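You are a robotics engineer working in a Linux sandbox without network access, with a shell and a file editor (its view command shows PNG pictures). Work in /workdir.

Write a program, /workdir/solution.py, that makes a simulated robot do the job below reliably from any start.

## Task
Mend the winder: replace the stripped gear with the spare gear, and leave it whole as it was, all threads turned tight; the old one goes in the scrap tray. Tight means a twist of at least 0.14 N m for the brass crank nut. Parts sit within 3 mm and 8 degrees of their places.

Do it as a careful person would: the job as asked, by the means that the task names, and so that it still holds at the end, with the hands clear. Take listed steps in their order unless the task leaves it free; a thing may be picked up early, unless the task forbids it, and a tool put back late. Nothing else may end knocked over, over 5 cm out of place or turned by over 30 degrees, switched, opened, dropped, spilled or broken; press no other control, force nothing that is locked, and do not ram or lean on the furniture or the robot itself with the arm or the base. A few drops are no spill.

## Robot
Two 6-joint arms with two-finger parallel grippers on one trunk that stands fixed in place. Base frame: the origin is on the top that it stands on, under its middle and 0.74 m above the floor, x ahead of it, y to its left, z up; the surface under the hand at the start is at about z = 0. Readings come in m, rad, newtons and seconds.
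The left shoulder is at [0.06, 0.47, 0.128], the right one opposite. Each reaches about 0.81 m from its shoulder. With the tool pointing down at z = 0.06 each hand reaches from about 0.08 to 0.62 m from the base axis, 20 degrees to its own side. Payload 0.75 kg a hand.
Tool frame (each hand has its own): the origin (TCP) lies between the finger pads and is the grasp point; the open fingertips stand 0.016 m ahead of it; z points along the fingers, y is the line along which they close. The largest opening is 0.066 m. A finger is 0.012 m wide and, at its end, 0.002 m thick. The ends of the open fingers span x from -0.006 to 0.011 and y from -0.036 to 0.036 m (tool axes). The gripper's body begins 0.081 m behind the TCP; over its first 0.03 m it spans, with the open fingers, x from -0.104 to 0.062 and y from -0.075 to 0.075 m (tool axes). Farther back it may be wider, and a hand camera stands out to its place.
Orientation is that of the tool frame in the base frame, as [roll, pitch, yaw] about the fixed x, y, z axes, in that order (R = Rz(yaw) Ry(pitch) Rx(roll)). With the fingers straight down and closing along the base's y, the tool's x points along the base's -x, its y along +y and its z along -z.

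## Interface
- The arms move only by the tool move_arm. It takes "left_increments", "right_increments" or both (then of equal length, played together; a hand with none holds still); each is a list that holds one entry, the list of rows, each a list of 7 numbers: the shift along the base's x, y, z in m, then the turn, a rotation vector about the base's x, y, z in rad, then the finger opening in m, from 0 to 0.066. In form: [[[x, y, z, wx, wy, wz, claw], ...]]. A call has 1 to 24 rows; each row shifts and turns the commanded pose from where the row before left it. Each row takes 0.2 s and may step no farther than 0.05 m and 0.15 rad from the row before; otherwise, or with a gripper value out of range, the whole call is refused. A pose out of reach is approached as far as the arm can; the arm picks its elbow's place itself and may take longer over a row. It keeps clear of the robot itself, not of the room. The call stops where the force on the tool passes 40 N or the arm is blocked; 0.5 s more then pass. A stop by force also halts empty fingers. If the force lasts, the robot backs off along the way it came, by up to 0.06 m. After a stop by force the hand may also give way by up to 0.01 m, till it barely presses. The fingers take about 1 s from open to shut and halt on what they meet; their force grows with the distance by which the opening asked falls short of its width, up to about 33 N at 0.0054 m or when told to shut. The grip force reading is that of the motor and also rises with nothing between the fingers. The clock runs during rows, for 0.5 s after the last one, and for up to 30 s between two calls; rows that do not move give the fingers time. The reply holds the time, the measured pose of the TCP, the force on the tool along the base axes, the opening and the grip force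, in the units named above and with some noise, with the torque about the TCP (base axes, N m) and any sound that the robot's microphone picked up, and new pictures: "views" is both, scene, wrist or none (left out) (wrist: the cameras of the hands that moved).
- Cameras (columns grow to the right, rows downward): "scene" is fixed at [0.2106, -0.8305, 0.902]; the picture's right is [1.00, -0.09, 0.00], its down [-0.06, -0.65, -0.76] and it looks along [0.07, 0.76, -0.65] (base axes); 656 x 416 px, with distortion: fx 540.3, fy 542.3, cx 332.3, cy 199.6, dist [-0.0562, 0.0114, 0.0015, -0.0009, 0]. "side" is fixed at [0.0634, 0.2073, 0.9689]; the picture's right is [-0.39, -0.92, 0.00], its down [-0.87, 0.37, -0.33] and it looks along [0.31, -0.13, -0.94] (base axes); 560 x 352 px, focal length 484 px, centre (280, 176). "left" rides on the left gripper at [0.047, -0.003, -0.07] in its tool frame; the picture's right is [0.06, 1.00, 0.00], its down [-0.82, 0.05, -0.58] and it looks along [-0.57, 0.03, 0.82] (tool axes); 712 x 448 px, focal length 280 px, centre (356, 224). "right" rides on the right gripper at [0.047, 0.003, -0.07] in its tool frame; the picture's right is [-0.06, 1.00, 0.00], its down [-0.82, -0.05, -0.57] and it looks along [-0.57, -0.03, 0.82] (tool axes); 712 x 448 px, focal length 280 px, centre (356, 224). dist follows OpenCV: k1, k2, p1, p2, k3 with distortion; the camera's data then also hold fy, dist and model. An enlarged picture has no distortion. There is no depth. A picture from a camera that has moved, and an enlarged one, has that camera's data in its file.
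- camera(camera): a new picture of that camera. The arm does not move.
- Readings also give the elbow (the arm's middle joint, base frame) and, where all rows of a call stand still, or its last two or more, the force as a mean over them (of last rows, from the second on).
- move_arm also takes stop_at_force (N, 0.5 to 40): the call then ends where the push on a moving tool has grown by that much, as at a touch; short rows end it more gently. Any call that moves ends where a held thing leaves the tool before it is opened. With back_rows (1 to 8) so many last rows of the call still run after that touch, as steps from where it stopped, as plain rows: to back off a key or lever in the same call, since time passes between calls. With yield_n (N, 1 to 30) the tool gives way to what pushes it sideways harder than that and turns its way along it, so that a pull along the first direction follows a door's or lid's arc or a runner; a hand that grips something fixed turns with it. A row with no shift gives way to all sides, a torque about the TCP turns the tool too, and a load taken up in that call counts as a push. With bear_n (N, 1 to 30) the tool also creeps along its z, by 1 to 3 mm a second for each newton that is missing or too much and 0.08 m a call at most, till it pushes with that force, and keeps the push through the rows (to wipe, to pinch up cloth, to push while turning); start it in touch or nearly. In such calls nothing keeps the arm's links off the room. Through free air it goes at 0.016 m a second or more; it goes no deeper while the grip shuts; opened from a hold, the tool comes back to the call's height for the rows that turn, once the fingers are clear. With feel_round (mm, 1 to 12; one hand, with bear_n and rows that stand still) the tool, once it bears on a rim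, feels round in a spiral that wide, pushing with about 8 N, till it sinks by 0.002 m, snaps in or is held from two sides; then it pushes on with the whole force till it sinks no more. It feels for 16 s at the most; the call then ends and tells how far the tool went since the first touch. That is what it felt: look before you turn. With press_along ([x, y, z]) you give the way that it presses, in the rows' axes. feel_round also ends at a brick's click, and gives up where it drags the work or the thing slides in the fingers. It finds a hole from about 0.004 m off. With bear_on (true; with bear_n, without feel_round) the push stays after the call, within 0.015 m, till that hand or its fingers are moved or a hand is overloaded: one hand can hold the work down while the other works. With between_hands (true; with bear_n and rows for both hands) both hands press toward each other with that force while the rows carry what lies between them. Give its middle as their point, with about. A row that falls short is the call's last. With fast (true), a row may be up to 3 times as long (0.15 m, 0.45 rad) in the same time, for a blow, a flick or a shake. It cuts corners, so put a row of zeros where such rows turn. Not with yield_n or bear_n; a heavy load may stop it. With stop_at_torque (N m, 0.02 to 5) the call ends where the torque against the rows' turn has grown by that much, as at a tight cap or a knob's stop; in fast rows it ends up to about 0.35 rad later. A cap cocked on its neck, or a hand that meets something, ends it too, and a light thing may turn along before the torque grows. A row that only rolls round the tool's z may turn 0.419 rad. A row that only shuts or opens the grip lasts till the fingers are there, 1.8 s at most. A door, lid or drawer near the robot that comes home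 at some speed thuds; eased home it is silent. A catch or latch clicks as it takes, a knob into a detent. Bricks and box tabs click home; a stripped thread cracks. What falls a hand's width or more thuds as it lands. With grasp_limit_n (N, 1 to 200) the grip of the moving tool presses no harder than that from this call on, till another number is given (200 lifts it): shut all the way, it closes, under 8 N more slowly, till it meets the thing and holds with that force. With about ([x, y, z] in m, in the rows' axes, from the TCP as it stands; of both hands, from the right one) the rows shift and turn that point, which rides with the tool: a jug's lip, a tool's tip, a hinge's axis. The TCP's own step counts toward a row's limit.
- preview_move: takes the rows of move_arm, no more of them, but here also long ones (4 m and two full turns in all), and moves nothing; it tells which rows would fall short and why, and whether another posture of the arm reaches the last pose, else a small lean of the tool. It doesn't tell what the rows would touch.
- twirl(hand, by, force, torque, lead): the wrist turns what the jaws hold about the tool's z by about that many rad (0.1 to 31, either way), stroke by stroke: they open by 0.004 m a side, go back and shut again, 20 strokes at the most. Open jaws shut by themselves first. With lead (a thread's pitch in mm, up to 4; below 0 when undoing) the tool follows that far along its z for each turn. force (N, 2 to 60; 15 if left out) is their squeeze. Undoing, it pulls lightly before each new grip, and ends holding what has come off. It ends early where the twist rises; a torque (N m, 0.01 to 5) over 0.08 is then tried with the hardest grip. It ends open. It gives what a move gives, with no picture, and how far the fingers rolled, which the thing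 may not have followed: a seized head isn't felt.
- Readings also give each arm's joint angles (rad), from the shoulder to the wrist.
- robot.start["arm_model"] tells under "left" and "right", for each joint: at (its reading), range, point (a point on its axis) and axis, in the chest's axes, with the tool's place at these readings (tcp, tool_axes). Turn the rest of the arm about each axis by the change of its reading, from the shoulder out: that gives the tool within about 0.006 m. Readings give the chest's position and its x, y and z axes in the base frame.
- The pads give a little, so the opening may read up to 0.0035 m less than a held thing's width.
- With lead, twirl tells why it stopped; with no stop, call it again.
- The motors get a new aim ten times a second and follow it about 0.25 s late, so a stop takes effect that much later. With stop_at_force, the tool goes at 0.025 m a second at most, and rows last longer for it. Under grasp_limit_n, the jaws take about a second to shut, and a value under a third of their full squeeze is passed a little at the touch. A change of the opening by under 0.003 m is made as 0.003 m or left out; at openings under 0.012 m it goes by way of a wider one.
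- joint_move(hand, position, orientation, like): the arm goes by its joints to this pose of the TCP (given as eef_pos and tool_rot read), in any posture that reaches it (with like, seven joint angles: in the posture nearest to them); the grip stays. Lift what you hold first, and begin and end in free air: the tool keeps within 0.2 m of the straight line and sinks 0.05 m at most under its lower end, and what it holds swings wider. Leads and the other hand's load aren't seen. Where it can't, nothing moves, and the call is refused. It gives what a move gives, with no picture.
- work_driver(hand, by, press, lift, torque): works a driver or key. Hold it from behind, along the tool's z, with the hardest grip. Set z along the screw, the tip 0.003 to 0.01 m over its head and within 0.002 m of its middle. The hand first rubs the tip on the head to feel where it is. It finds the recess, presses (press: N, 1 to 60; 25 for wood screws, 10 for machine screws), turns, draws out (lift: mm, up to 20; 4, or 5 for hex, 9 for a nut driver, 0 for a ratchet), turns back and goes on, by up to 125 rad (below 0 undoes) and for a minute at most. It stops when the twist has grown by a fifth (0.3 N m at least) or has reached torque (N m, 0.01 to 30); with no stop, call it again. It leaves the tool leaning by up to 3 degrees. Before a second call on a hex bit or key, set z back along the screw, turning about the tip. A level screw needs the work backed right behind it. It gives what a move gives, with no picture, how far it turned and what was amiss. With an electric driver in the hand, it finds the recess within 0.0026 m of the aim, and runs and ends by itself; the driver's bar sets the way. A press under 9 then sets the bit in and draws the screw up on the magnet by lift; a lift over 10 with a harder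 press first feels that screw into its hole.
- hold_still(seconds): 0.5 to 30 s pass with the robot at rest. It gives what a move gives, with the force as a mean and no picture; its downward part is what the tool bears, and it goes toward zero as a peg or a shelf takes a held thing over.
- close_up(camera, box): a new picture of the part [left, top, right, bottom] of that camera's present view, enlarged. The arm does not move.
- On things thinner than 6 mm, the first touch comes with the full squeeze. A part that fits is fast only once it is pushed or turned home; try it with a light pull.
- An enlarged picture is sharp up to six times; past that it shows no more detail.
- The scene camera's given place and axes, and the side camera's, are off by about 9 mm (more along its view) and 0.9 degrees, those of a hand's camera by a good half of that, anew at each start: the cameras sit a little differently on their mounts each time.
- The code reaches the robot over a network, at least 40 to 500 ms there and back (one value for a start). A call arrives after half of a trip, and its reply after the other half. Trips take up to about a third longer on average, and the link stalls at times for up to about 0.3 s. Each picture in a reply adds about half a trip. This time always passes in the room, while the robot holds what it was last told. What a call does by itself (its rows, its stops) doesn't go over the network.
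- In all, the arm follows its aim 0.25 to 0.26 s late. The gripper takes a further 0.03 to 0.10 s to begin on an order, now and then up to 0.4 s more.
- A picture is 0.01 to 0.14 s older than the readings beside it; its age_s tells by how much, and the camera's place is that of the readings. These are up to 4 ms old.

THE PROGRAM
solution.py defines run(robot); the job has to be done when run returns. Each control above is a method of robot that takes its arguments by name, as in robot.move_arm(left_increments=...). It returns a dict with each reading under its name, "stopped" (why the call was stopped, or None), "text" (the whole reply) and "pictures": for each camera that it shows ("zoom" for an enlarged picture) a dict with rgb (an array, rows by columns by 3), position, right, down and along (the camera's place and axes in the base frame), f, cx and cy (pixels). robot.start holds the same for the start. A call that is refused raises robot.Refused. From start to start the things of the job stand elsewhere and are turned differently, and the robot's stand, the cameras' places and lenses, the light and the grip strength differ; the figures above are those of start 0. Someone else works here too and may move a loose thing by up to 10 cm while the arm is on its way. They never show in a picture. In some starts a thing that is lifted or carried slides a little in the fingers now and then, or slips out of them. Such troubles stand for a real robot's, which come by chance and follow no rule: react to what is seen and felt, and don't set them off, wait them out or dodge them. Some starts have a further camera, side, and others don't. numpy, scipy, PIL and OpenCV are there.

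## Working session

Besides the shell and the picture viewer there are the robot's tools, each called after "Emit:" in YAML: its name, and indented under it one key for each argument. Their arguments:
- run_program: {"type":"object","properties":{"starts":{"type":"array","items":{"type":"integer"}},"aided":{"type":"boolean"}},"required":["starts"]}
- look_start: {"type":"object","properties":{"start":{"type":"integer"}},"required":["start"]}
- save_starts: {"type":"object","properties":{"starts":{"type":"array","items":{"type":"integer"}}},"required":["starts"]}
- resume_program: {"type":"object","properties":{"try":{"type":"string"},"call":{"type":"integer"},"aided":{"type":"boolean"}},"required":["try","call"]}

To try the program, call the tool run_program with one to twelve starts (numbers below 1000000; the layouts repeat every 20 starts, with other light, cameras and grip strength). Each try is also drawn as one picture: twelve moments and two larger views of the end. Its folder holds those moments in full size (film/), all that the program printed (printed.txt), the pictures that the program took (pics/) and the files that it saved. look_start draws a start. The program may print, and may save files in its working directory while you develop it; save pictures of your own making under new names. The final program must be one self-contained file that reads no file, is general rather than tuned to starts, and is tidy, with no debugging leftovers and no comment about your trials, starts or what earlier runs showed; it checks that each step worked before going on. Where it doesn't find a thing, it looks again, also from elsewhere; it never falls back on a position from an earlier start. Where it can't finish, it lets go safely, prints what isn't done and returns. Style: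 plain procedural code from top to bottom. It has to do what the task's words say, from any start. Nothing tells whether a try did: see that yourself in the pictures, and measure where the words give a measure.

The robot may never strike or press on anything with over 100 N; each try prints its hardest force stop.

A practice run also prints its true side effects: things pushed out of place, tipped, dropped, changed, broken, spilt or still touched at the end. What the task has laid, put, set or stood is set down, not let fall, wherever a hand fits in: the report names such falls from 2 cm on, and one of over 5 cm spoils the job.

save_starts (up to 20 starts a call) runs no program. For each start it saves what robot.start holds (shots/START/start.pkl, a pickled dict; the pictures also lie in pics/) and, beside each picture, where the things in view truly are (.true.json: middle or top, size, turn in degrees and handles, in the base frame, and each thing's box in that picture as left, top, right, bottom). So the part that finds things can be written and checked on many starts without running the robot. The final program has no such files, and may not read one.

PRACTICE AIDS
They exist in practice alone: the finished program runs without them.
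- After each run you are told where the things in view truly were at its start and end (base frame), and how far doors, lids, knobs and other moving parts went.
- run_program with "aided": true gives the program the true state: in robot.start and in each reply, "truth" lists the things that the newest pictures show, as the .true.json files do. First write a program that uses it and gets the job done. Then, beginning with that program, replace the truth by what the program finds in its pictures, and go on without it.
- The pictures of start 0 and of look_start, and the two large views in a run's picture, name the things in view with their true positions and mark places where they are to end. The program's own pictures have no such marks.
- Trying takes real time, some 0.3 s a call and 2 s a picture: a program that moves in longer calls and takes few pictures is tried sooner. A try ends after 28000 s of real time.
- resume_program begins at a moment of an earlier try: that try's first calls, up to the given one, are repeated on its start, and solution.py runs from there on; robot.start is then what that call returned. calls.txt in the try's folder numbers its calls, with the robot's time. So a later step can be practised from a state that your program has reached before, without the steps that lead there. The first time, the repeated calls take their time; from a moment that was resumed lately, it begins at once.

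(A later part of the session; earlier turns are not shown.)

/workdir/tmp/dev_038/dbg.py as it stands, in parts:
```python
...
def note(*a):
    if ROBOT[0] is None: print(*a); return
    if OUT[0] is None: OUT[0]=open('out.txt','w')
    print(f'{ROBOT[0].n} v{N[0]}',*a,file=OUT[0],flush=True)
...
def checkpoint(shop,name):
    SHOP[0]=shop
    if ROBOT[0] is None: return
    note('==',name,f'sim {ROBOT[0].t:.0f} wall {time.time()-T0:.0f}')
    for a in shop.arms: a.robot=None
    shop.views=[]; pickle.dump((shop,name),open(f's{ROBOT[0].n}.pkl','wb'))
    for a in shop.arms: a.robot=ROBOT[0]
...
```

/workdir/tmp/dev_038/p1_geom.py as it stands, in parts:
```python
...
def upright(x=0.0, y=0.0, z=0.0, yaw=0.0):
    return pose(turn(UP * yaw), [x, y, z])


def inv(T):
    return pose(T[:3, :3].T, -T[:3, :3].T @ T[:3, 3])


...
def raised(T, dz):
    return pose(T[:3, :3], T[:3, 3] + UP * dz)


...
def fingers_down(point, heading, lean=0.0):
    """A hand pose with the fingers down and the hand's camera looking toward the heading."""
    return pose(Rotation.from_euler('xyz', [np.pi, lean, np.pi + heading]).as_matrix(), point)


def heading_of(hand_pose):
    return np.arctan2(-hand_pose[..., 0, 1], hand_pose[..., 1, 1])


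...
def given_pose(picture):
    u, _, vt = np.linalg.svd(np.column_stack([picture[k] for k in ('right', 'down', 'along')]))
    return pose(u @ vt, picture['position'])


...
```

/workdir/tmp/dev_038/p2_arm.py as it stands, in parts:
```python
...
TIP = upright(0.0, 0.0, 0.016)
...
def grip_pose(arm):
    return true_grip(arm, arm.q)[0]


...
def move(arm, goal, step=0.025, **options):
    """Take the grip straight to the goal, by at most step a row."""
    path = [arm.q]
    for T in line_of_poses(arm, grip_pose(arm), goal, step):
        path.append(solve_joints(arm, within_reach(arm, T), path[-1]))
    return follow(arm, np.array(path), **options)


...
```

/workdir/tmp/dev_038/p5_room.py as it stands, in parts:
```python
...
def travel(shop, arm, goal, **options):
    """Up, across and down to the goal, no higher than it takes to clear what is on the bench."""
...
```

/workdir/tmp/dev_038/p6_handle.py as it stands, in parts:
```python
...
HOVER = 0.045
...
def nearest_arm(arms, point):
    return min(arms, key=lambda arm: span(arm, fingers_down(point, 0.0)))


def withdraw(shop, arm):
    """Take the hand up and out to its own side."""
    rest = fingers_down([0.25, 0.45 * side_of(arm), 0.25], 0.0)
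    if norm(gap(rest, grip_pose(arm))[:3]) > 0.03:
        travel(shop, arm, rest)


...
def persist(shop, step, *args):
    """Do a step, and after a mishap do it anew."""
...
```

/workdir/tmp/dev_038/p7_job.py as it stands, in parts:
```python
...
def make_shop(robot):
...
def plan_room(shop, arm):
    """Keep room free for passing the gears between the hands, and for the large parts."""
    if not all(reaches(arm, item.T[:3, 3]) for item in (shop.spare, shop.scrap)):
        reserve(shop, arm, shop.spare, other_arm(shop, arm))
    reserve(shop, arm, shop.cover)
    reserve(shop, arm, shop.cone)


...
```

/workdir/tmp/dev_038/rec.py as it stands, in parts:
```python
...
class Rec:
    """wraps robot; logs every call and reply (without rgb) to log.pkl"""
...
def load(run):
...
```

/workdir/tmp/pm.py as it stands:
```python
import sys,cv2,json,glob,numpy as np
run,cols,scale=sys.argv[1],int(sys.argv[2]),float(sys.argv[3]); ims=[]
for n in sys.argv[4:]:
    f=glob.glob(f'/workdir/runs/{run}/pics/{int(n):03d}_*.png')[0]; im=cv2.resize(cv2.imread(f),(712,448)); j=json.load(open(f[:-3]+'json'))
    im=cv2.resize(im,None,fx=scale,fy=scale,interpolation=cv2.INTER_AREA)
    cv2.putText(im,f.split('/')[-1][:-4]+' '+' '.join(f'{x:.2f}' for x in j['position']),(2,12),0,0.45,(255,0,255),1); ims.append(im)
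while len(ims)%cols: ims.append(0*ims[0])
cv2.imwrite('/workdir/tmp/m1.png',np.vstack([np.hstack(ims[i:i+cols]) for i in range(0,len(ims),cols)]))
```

View /workdir/tmp/m1.png

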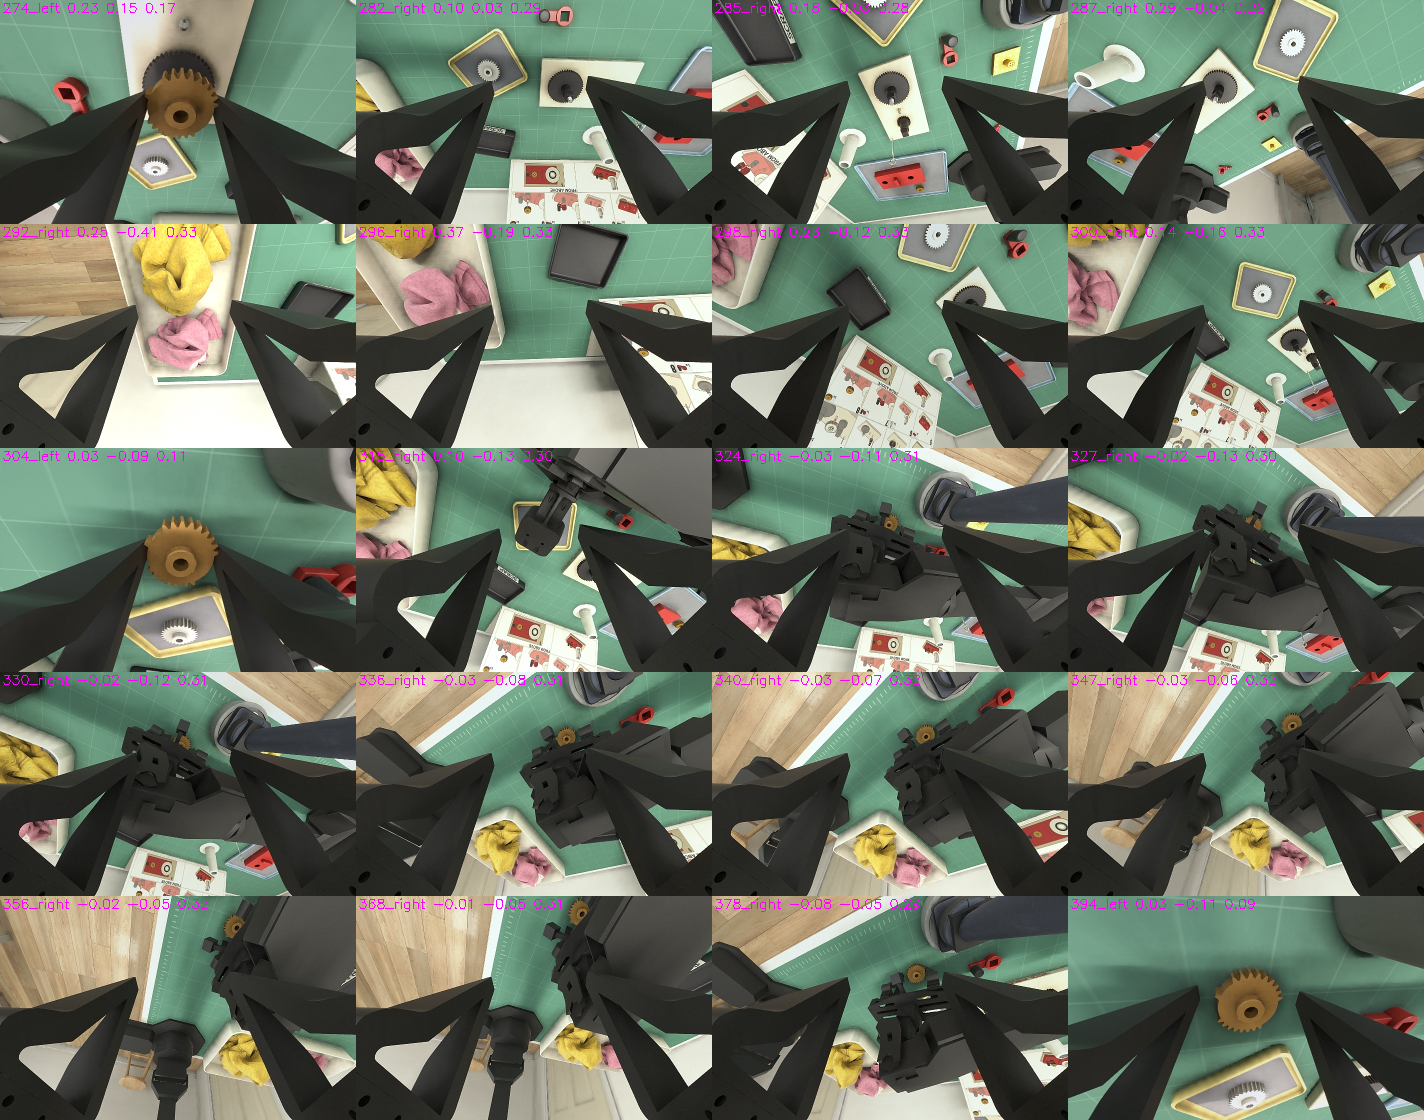

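```bash
cd /workdir/dev; cat > x7.py <<'E'

def run(robot):
    robot=rec.Rec(robot); shop=make_shop(robot); persist(shop,take_stock); plan_room(shop,nearest_arm(shop.arms,shop.base.T[:3,3]))
    for name,spot in shop.reserved.items(): note('reserved',name,mm(spot.T))
    checkpoint(shop,'end')
E
python3 build.py dev x7.py; grep -h "found scrap" ../runs/03[0-9]_*/out.txt | awk '{print $6}' | sort -n | tr '\n' ' '; cd ../runs/040_start54; sed -n '268,395p' calls.txt | awk '{printf "%s:%s:%s ", $1,$2,substr($4,1,1)}'
```

```text
1908 lines
0.66 0.67 0.69 0.69 0.7 0.7 0.7 0.7 0.7 0.7 0.72 0.73 0.73 0.74 0.74 0.75 0.76 0.76 0.76 0.76 0.76 0.76 0.77 0.77 0.77 0.77 0.77 0.77 0.77 0.77 0.78 0.78 0.78 0.78 0.79 0.79 0.79 0.8 0.8 0.8 0.81 0.81 0.81 0.81 0.81 0.81 0.82 0.82 0.83 0.83 0.83 0.83 0.84 0.84 0.84 0.84 0.84 0.84 0.85 0.85 0.85 0.85 0.85 0.89 0.9 268:545.1:m 269:546.8:m 270:548.6:m 271:550.3:m 272:551.3:m 273:551.8:c 274:553.3:m 275:554.5:m 276:555.6:m 277:556.6:m 278:559.0:m 279:561.2:m 280:562.3:m 281:564.2:m 282:566.6:m 283:567.6:m 284:569.4:m 285:572.0:m 286:573.1:m 287:577.2:m 288:578.2:m 289:579.3:m 290:581.7:m 291:582.8:m 292:583.9:m 293:584.4:c 294:585.7:m 295:587.7:m 296:588.8:m 297:589.4:c 298:592.0:m 299:593.0:m 300:594.7:m 301:596.5:m 302:597.6:m 303:598.1:c 304:618.1:m 305:619.1:m 306:620.4:m 307:622.2:m 308:623.3:m 309:624.4:m 310:625.4:m 311:625.9:c 312:627.2:m 313:629.0:m 314:630.4:m 315:633.0:m 316:634.0:m 317:634.5:c 318:637.2:m 319:638.4:m 320:639.7:m 321:640.9:m 322:642.0:m 323:642.5:c 324:661.0:m 325:662.0:m 326:663.0:m 327:664.3:m 328:665.6:m 329:667.9:m 330:671.8:m 331:672.9:m 332:673.4:c 333:678.0:m 334:680.2:m 335:681.3:m 336:681.8:c 337:683.4:m 338:684.5:m 339:685.0:c 340:703.3:m 341:707.6:m 342:709.8:m 343:710.9:m 344:712.0:m 345:713.2:m 346:714.3:m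 347:715.6:m 348:716.7:m 349:717.7:m 350:719.4:m 351:722.0:m 352:725.3:m 353:730.0:m 354:731.5:m 355:735.6:m 356:737.9:m 357:739.0:m 358:742.6:m 359:743.7:m 360:747.3:m 361:748.4:m 362:757.2:m 363:758.2:m 364:758.8:c 365:762.4:m 366:763.5:m 367:764.1:c 368:767.7:m 369:768.8:m 370:769.2:c 371:797.8:m 372:800.8:m 373:801.8:m 374:802.4:c 375:804.3:m 376:806.1:m 377:807.2:m 378:808.4:m 379:809.4:m 380:810.4:m 381:811.4:m 382:812.5:m 383:813.5:m 384:814.6:m 385:815.6:m 386:816.7:m 387:817.7:m 388:818.7:m 389:820.6:m 390:821.6:m 391:822.1:c 392:825.1:m 393:827.0:m 394:830.4:m 395:831.5:m 
```

Emit:
run_program:
  starts: [54]

```text
start 54: the program ran to its end; ended at 45 s after 21 calls; force stops 0; side effects: none; picture: runs/041_start54/film.png
truly, at the start (base frame, m): wool winder base middle [0.24, 0.133, 0.05], turned -90.0 degrees; large black gear middle [0.24, 0.083, 0.042], turned -90.0 degrees; spare gear middle [0.208, -0.076, 0.013], turned -61.0 degrees; red gear cover middle [0.24, 0.119, 0.033], turned -90.0 degrees; white winding cone middle [0.24, 0.177, 0.097], turned -90.0 degrees; red crank middle [0.24, 0.067, 0.071], turned -90.0 degrees; brass crank nut middle [0.24, 0.083, 0.076], turned -90.0 degrees; winder scrap top [0.415, -0.106, 0.004], turned -105.0 degrees; yellow spares tray middle [0.208, -0.076, 0.007], turned -61.0 degrees; scrap tray middle [0.415, -0.106, 0.013], turned -105.0 degrees; blue tray middle [0.314, 0.448, 0.007], turned -95.0 degrees; wool winder leaflet middle [0.607, 0.155, 0.133], turned -90.0 degrees; yellow corner tile middle [0.01, 0.11, 0.012], turned -91.0 degrees; yellow t-shirt middle [0.3, -0.43, 0.04], its own corners (two of the hem, then the upper outer ends) [[0.287, -0.46, 0.012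], [0.296, -0.402, 0.007], [0.271, -0.344, 0.006], [0.354, -0.48, 0.006]], the middle of its top edge [0.304, -0.387, 0.051], 17% lying open; red point tile middle [0.01, 0.31, 0.012], turned 131.0 degrees
truly, at the end (base frame, m): wool winder base middle [0.24, 0.133, 0.05], turned -90.0 degrees; large black gear middle [0.24, 0.083, 0.042], turned -90.0 degrees; spare gear middle [0.208, -0.076, 0.013], turned -61.0 degrees; red gear cover middle [0.24, 0.119, 0.033], turned -90.0 degrees; white winding cone middle [0.24, 0.177, 0.097], turned -90.0 degrees; red crank middle [0.24, 0.067, 0.071], turned -90.0 degrees; brass crank nut middle [0.24, 0.083, 0.076], turned -90.0 degrees; winder scrap top [0.415, -0.106, 0.004], turned -105.0 degrees; blue tray middle [0.314, 0.448, 0.007], turned -95.0 degrees; yellow spares tray middle [0.208, -0.076, 0.007], turned -61.0 degrees; scrap tray middle [0.415, -0.106, 0.013], turned -105.0 degrees; red point tile middle [0.01, 0.31, 0.012], turned 131.0 degrees; yellow t-shirt middle [0.3, -0.43, 0.04], its own corners (two of the hem, then the upper outer ends) [[0.287, -0.46, 0.012], [0.296, -0.402, 0.007], [0.271, -0.344, 0.006], [0.354, -0.48, 0.006]], the middle of its top edge [0.304, -0.387, 0.051], 17% lying open; yellow corner tile middle [0.01, 0.11, 0.012], turned -91.0 degrees; cream sewing basket middle [0.402, -0.422, 0.028], turned -90.0 degrees
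```

```bash
cd /workdir; cat runs/041_start54/out.txt | cut -c1-150; cd runs/040_start54; python3 /workdir/tmp/pm.py 040_start54 4 0.5 245 250 260 268 274 304 394 397
```

```text
0 v0 fingers left 0.99 [1.8 5.4 -6.9 | 0.3 0.2 0.1]
0 v0 fingers right 0.83 [4.3 -4.8 3.6 | -0.1 0.2 0.5]
21 v8 fingers left 0.99 [1.8 5.4 -6.9 | 0.3 0.1 0.1]
21 v8 fingers right 0.9 [4.3 -4.7 3.5 | -0.1 0.3 0.5]
21 v8 found winder 0.76 [238.1 136.5 0.0 | -0.0 -0.0 -90.3]
21 v8 found scrap tray 0.91 [235.9 105.9 -0.0 | 0.0 0.0 -90.5]
21 v8 found spare gear 0.82 [206.3 -72.6 5.0 | 0.0 0.0 -0.0]
21 v8 found blue tray 0.92 [312.2 451.7 0.0 | -0.0 0.0 85.3]
21 v8 reserved cover [305.0 430.0 5.0 | 0.0 0.0 0.0]
21 v8 reserved cone [395.0 190.0 0.0 | 0.0 0.0 -60.0]
21 v8 == end sim 44 wall 79
```

View /workdir/tmp/m1.png

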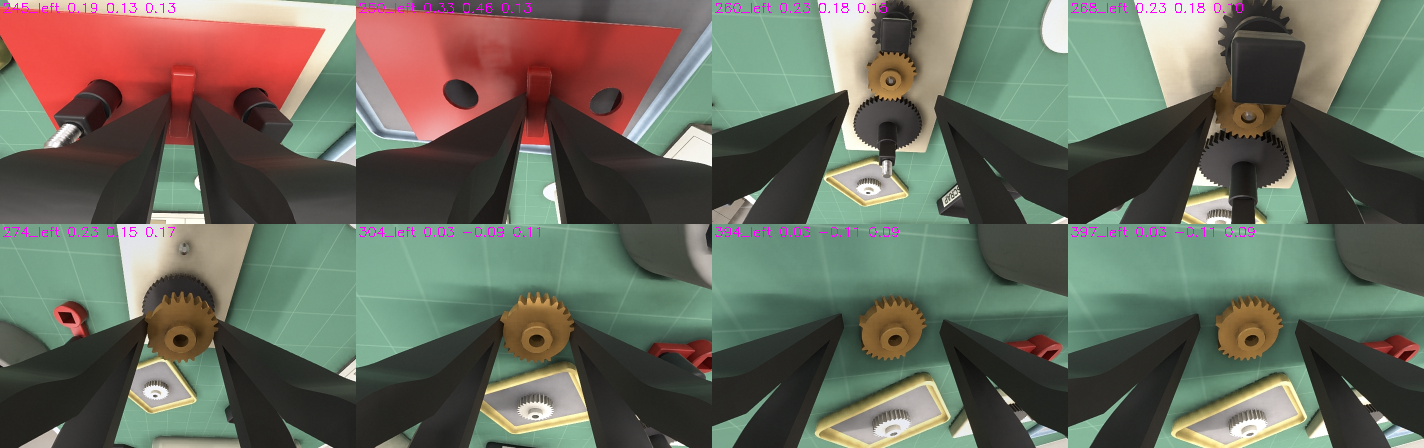

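```bash
cd /workdir/dev; cat rec.py; cat ../runs/040_start54/pics/394_left.json; echo; cat ../runs/040_start54/pics/304_left.json; echo; cat > x8.py <<'E'

import json
def run(robot):
    robot=rec.Rec(robot); shop=make_shop(robot); persist(shop,take_stock); checkpoint(shop,'end')
    arm=shop.arms[0]; withdraw(shop,shop.arms[1])
    j=json.load(open('/workdir/runs/040_start54/pics/394_left.json')); G=given_pose(j)@inv(arm.mount)@TIP
    note('goal',mm(G),np.degrees(heading_of(G)))
    _move=robot.move_arm
    def say(tag):
        note(tag,mm(grip_pose(arm)),'cmd',mm(arm.command))
    G=fingers_down([*G[:2,3],0.008],heading_of(G)); arm.claw=0.055
    try:
        r=travel(shop,arm,raised(G,0.02)); say('over'); note(r['text'][-400:])
        r=move(arm,G,0.005); say('down'); note(r['text'][-400:])
        r=move(arm,grip_pose(arm)@upright(z=-HOVER),0.008); say('up'); note(r['text'][-400:])
        for d in ([0,0,0.04],[0.03,0,0],[0,0.03,0],[-0.02,0,0]):
            note(d,robot.preview_move(left_increments=[[[*d,0,0,0,0.055]]])['text'][-400:])
        r=travel(shop,arm,fingers_down([0.25,0.45,0.25],0.0)); say('withdrawn'); note(r['text'][-400:])
    except Mishap as m: note('MISHAP',m); say('after')
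E
python3 build.py dev x8.py; grep -h "ODD" ../runs/03[0-9]_*/out.txt | grep -v "held thing\|force on the tool\|torque" | cut -c1-260 | head
```

```text
import pickle, numpy as np, os, dbg
class Rec:
    """wraps robot; logs every call and reply (without rgb) to log.pkl"""
    def __init__(s, robot, n=0):
        s._r=robot; s.start=robot.start; s.Refused=robot.Refused; s.n=n; s.t=robot.start.get('time_s',0)
        s._f=open('log.pkl','wb'); s._dump('start',{},robot.start); dbg.ROBOT[0]=s
    def _dump(s,name,kw,r):
        d=dict(r); s.t=r.get('time_s',s.t)
        d['pictures']={c:{k:v for k,v in p.items() if k!='rgb'} for c,p in (r.get('pictures') or {}).items()}
        pickle.dump((s.n,name,kw,d),s._f); s._f.flush()
        odd={k:v for k,v in d.items() if not k.startswith(('left','right','chest')) and k not in('text','time_s','pictures','arm_model','stops so far','wall') and v}
        if odd and name!='start': dbg.note('ODD',odd)
    def __getattr__(s,name):
        f=getattr(s._r,name)
        def g(**kw):
            s.n+=1
            t=dbg.time.time(); r=f(**kw); r['wall']=dbg.time.time()-t; s._dump(name,kw,r); return r
        return g
def load(run):
    import glob
    out=[]
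    with open(glob.glob(f'/workdir/runs/{run}*/log.pkl')[0],'rb') as f:
        while True:
            try: out.append(pickle.load(f))
            except EOFError: break
    return out
{"position": [0.029, -0.11, 0.0925], "right": [-0.0873, 0.9805, 0.1762], "down": [0.8274, -0.0271, 0.5609], "along": [0.5548, 0.1948, -0.809], "f": 280.3, "cx": 356.0, "cy": 224.0, "age_s": 0.109}
{"position": [0.0327, -0.0916, 0.1148], "right": [-0.0964, 0.9948, -0.0329], "down": [0.8281, 0.0985, 0.5519], "along": [0.5523, 0.0259, -0.8333], "f": 280.3, "cx": 356.0, "cy": 224.0, "age_s": 0.089}
1922 lines
413 v112 ODD {'heard': 'thud'}
564 v154 ODD {'heard': 'thud'}
231 v50 ODD {'heard': 'thud'}
485 v128 ODD {'heard': 'thud'}
447 v120 ODD {'heard': 'thud'}
273 v63 ODD {'stopped': 'stopped in row 8 (left hand): the arm was blocked (forearm on something outside); the commanded pose is now the measured one', 'hardest press of base, trunk or arm so far': '37 N', 'stopped in row 8 (left hand)': 'the arm was blocked (
274 v63 ODD {'hardest press of base, trunk or arm so far': '37 N'}
275 v63 ODD {'stopped': 'stopped in row 3 (left hand): the arm was blocked (forearm on something outside); the commanded pose is now the measured one', 'hardest press of base, trunk or arm so far': '37 N', 'stopped in row 3 (left hand)': 'the arm was blocked (
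276 v63 ODD {'hardest press of base, trunk or arm so far': '37 N'}
277 v63 ODD {'stopped': 'stopped in row 3 (left hand): the arm was blocked (forearm on something outside); the commanded pose is now the measured one', 'hardest press of base, trunk or arm so far': '38 N', 'stopped in row 3 (left hand)': 'the arm was blocked (
```

Emit:
run_program:
  starts: [54]

```text
start 54: the program ran to its end; ended at 100 s after 34 calls; force stops 0; side effects: none; picture: runs/042_start54/film.png
truly, at the start (base frame, m): wool winder base middle [0.24, 0.133, 0.05], turned -90.0 degrees; large black gear middle [0.24, 0.083, 0.042], turned -90.0 degrees; spare gear middle [0.208, -0.076, 0.013], turned -61.0 degrees; red gear cover middle [0.24, 0.119, 0.033], turned -90.0 degrees; white winding cone middle [0.24, 0.177, 0.097], turned -90.0 degrees; red crank middle [0.24, 0.067, 0.071], turned -90.0 degrees; brass crank nut middle [0.24, 0.083, 0.076], turned -90.0 degrees; winder scrap top [0.415, -0.106, 0.004], turned -105.0 degrees; yellow spares tray middle [0.208, -0.076, 0.007], turned -61.0 degrees; scrap tray middle [0.415, -0.106, 0.013], turned -105.0 degrees; blue tray middle [0.314, 0.448, 0.007], turned -95.0 degrees; wool winder leaflet middle [0.607, 0.155, 0.133], turned -90.0 degrees; yellow corner tile middle [0.01, 0.11, 0.012], turned -91.0 degrees; yellow t-shirt middle [0.3, -0.43, 0.04], its own corners (two of the hem, then the upper outer ends) [[0.287, -0.46, 0.012], [0.296, -0.402, 0.007], [0.271, -0.344, 0.006], [0.354, -0.48, 0.006]], the middle of its top edge [0.304, -0.387, 0.051], 17% lying open; red point tile middle [0.01, 0.31, 0.012], turned 131.0 degrees
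truly, at the end (base frame, m): wool winder base middle [0.24, 0.133, 0.05], turned -90.0 degrees; large black gear middle [0.24, 0.083, 0.042], turned -90.0 degrees; spare gear middle [0.208, -0.076, 0.013], turned -61.0 degrees; red gear cover middle [0.24, 0.119, 0.033], turned -90.0 degrees; white winding cone middle [0.24, 0.177, 0.097], turned -90.0 degrees; red crank middle [0.24, 0.067, 0.071], turned -90.0 degrees; brass crank nut middle [0.24, 0.083, 0.076], turned -90.0 degrees; winder scrap top [0.415, -0.106, 0.004], turned -105.0 degrees; yellow t-shirt middle [0.3, -0.43, 0.04], its own corners (two of the hem, then the upper outer ends) [[0.287, -0.46, 0.012], [0.296, -0.402, 0.007], [0.271, -0.344, 0.006], [0.354, -0.48, 0.006]], the middle of its top edge [0.304, -0.387, 0.051], 17% lying open; blue tray middle [0.314, 0.448, 0.007], turned -95.0 degrees; cream sewing basket middle [0.402, -0.422, 0.028], turned -90.0 degrees; pink t-shirt middle [0.503, -0.425, 0.037], its own corners (two of the hem, then the upper outer ends) [[0.459, -0.426, 0.006], [0.504, -0.439, 0.006], [0.553, -0.503, 0.006], [0.495, -0.322, 0.009]], the middle of its top edge [0.553, -0.396, 0.007], 20% lying open; red point tile middle [0.01, 0.31, 0.012], turned 131.0 degrees
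```

```bash
cd /workdir; sed -n '/== end/,$p' runs/042_start54/out.txt | grep -v "^right_\|^chest\|^left_\(mom\|grip\|grasp\|wrist\)" | cut -c1-420 | head -70
```

```text
21 v8 == end sim 44 wall 80
24 v8 goal [74.0 -91.2 8.4 | 169.9 -0.8 -178.2] 1.6219953961408053
26 v8 over [74.3 -90.0 26.5 | 179.9 -0.1 -178.3] cmd [71.5 -102.2 63.8 | -176.7 -1.2 -176.8]
26 v8 .05, 3.08]
left joints allow a turn about the tool's z of: [4.538, -1.396]
27 v8 down [74.4 -93.7 7.5 | -179.8 0.1 -178.4] cmd [71.3 -105.1 45.6 | -176.5 -1.1 -176.8]
27 v8 05, 3.08]
left joints allow a turn about the tool's z of: [4.538, -1.396]
28 v8 up [74.4 -93.7 52.3 | -179.8 -0.0 -178.3] cmd [71.4 -104.5 90.3 | -176.4 -1.0 -176.9]
28 v8 .05, 3.08]
left joints allow a turn about the tool's z of: [4.538, -1.396]
29 v8 [0, 0, 0.04] every row is in reach
30 v8 [0.03, 0, 0] every row is in reach
31 v8 [0, 0.03, 0] every row is in reach
32 v8 [-0.02, 0, 0] every row is in reach
34 v8 withdrawn [249.5 449.5 249.4 | 180.0 -0.3 -179.6] cmd [251.5 444.1 269.1 | -179.2 2.0 -178.4]
34 v8 5, 3.08]
left joints allow a turn about the tool's z of: [3.142, -2.793]
```

```bash
cd /workdir/runs/040_start54; python3 - <<'E'
import glob,json,numpy as np
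calls=[l.split() for l in open('calls.txt') if l[0].isdigit()]
cu=[c for c in calls if c[3]=='close_up']; z=sorted(glob.glob('pics/*zoom.png'))
print(len(cu),len(z)); print([(c[0],c[1],f[5:8]) for c,f in zip(cu,z) if 225<int(c[0])<400])
print(' '.join(f'{c[0]}:{c[1]}' for c in calls if 240<int(c[0])<275))
for f in sorted(glob.glob('pics/*_[lr]*.json')):
    n=int(f[5:8])
    if 270<n<425:
        j=json.load(open(f)); print(f[5:-5],j['position'],np.round(j['along'],2))
E
ls film
```

```text
64 64
[('229', '452.7', '269'), ('262', '531.4', '305'), ('273', '551.8', '316'), ('293', '584.4', '337'), ('297', '589.4', '342'), ('303', '598.1', '348'), ('311', '625.9', '357'), ('317', '634.5', '363'), ('323', '642.5', '369'), ('332', '673.4', '379'), ('336', '681.8', '383'), ('339', '685.0', '386'), ('364', '758.8', '413'), ('367', '764.1', '416'), ('370', '769.2', '419'), ('374', '802.4', '424'), ('391', '822.1', '441'), ('399', '837.0', '449')]
241:481.1 242:484.8 243:486.8 244:487.8 245:491.4 246:492.4 247:495.3 248:500.9 249:502.8 250:503.8 251:505.5 252:508.6 253:510.4 254:511.4 255:514.5 256:515.5 257:518.0 258:519.0 259:525.9 260:529.8 261:530.9 262:531.4 263:534.5 264:536.8 265:538.9 266:540.4 267:543.0 268:545.1 269:546.8 270:548.6 271:550.3 272:551.3 273:551.8 274:553.3
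274_left [0.2305, 0.1452, 0.1658] [ 0.06 -0.6  -0.8 ]
282_right [0.1002, 0.0289, 0.2887] [ 0.59  0.01 -0.81]
285_right [0.1825, -0.0291, 0.2824] [ 0.25  0.55 -0.8 ]
287_right [0.2866, -0.0409, 0.2865] [-0.37  0.44 -0.82]
292_right [0.2524, -0.4149, 0.3346] [ 0.61 -0.08 -0.79]
296_right [0.3733, -0.1905, 0.3339] [ 0.6  -0.06 -0.8 ]
298_right [0.2592, -0.1249, 0.3338] [ 0.48  0.38 -0.79]
300_right [0.1409, -0.1624, 0.3319] [ 0.47  0.38 -0.79]
304_left [0.0327, -0.0916, 0.1148] [ 0.55  0.03 -0.83]
315_right [0.1032, -0.1313, 0.2971] [ 0.54  0.25 -0.81]
324_right [-0.0346, -0.109, 0.3094] [ 0.54  0.2  -0.82]
327_right [-0.0163, -0.1337, 0.3004] [ 0.49  0.28 -0.82]
330_right [-0.0208, -0.1182, 0.3116] [ 0.52  0.24 -0.82]
336_right [-0.0334, -0.0762, 0.3132] [ 0.46 -0.3  -0.84]
340_right [-0.033, -0.0685, 0.317] [ 0.4  -0.36 -0.84]
347_right [-0.0275, -0.0643, 0.3194] [ 0.34 -0.46 -0.82]
356_right [-0.0204, -0.0512, 0.319] [ 0.08 -0.59 -0.81]
362_right [-0.0408, -0.0843, 0.2925] [ 0.55 -0.35 -0.76]
368_right [-0.0149, -0.0466, 0.3052] [ 0.21 -0.64 -0.74]
378_right [-0.081, -0.0545, 0.2886] [ 0.58 -0.28 -0.77]
382_right [-0.0328, -0.1447, 0.2816] [ 0.46  0.43 -0.77]
385_right [-0.0333, -0.1416, 0.2811] [ 0.5   0.42 -0.76]
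394_left [0.029, -0.11, 0.0925] [ 0.55  0.19 -0.81]
397_left [0.0292, -0.11, 0.0924] [ 0.55  0.19 -0.81]
405_right [-0.0382, -0.1055, 0.2853] [ 0.57  0.13 -0.81]
408_right [0.0619, -0.1915, 0.2821] [ 0.12  0.6  -0.79]
410_right [0.1793, -0.1315, 0.2842] [-0.47  0.34 -0.82]
412_right [-0.0399, -0.1071, 0.2832] [ 0.57  0.14 -0.81]
415_right [0.0625, -0.1903, 0.2834] [ 0.11  0.6  -0.79]
418_right [0.1787, -0.1316, 0.2846] [-0.46  0.34 -0.82]
423_right [0.0539, -0.1145, 0.1317] [ 0.28  0.55 -0.79]
00_0s.png
01_35s.png
02_105s.png
03_147s.png
04_205s.png
05_322s.png
06_446s.png
07_703s.png
08_842s.png
09_984s.png
10_1216s.png
11_1367s.png
```

```bash
cd /workdir/runs/040_start56; ls pics | grep png | tr '\n' ' ' | cut -c1-620; echo; python3 /workdir/tmp/pm.py 040_start56 4 0.5 $(ls pics | grep "left.png\|zoom.png" | cut -c1-3 | awk '$1+0>120 && $1+0<235' | head -16)
```

```text
000_left.png 000_right.png 000_scene.png 000_side.png 008_left.png 011_left.png 014_left.png 017_left.png 021_right.png 023_right.png 026_right.png 028_right.png 037_left.png 038_zoom.png 045_left.png 046_zoom.png 054_left.png 055_zoom.png 077_left.png 078_zoom.png 102_left.png 103_zoom.png 121_left.png 122_zoom.png 145_left.png 146_zoom.png 162_left.png 163_zoom.png 166_left.png 167_zoom.png 169_left.png 178_left.png 179_zoom.png 185_left.png 186_zoom.png 198_left.png 199_zoom.png 209_left.png 210_zoom.png 212_left.png 213_zoom.png 215_left.png 220_left.png 221_zoom.png 231_left.png 232_zoom.png 241_left.png 242
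```

View /workdir/tmp/m1.png

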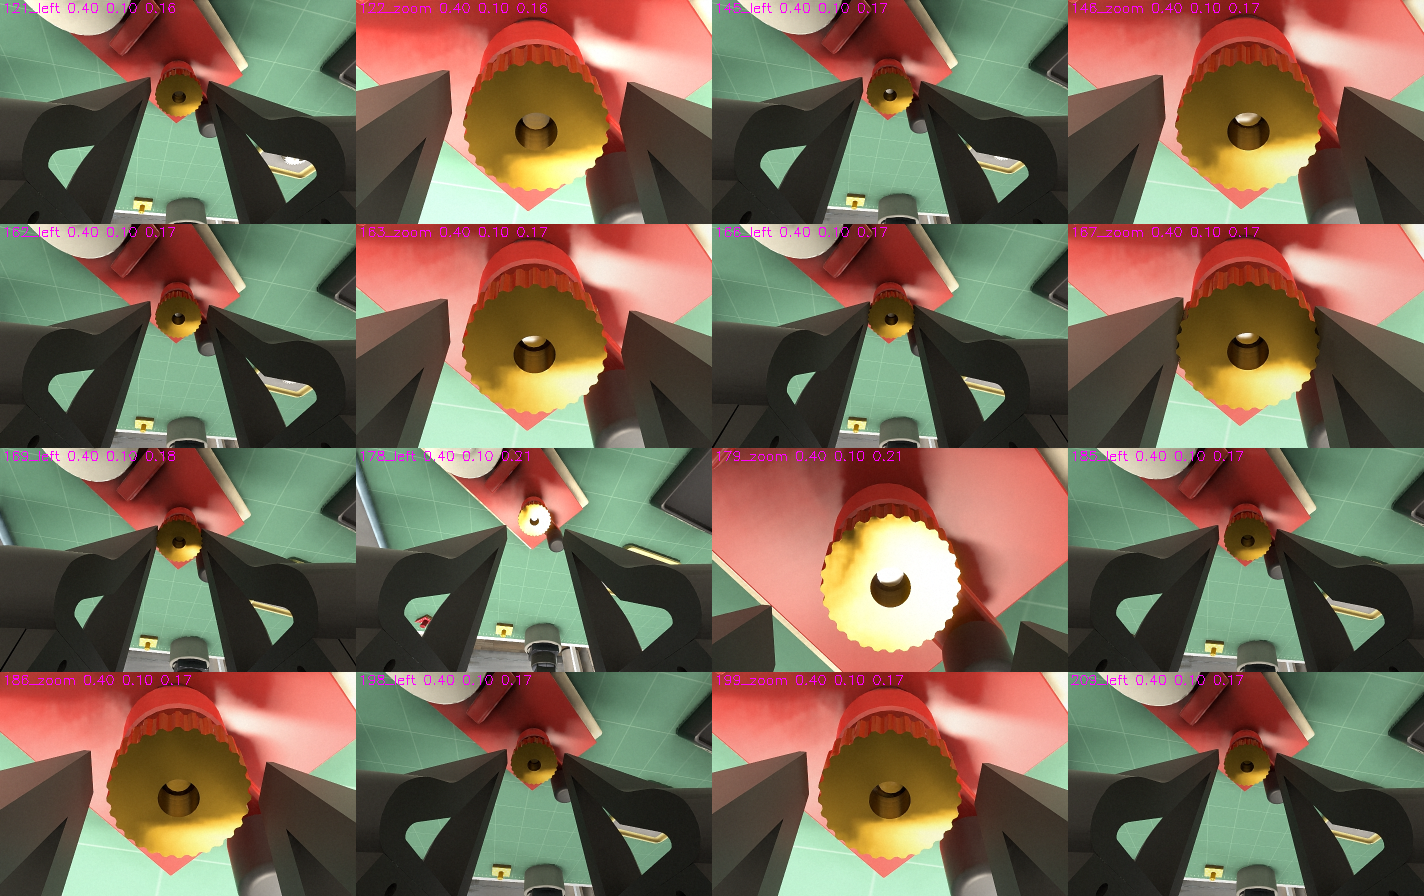

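```bash
cd /workdir; ls dev; wc -l dev/p*.py
```

```text
W18.pkl
__pycache__
an1.py
an10.py
an11.py
an12.py
an13.py
an14.py
an15.py
an16.py
an17.py
an18.py
an19.py
an2.py
an20.py
an21.py
an22.py
an23.py
an24.py
an25.py
an26.py
an27.py
an28.py
an29.py
an3.py
an30.py
an31.py
an32.py
an33.py
an34.py
an35.py
an36.py
an37.py
an38.py
an39.py
an4.py
an40.py
an41.py
an42.py
an44.py
an5.py
an6.py
an7.py
an8.py
an9.py
build.py
c1.py
c2.py
calls.py
dbg.py
e1.py
e2.py
ed.py
ed1.py
ed2.py
ed3.py
ed4.py
f1.py
f2.py
f3.py
f4.py
g1.py
g2.py
g3.py
g4.py
g5.py
g6.py
grid.py
kin.py
lg.sh
lint.py
mkres.py
mm.py
ov.py
p1_geom.py
p2_arm.py
p3_model.py
p3_old.py
p4_parts.py
p5_room.py
p6_handle.py
p7_job.py
rec.py
shapes0.py
shapes1.py
util.py
vw.py
x1.py
x2.py
x3.py
x4.py
x5.py
x6.py
x7.py
x8.py
xlib.py
xp.py
  327 dev/p1_geom.py
  315 dev/p2_arm.py
  243 dev/p3_model.py
  138 dev/p3_old.py
   73 dev/p4_parts.py
  180 dev/p5_room.py
  578 dev/p6_handle.py
  191 dev/p7_job.py
 2045 total
```

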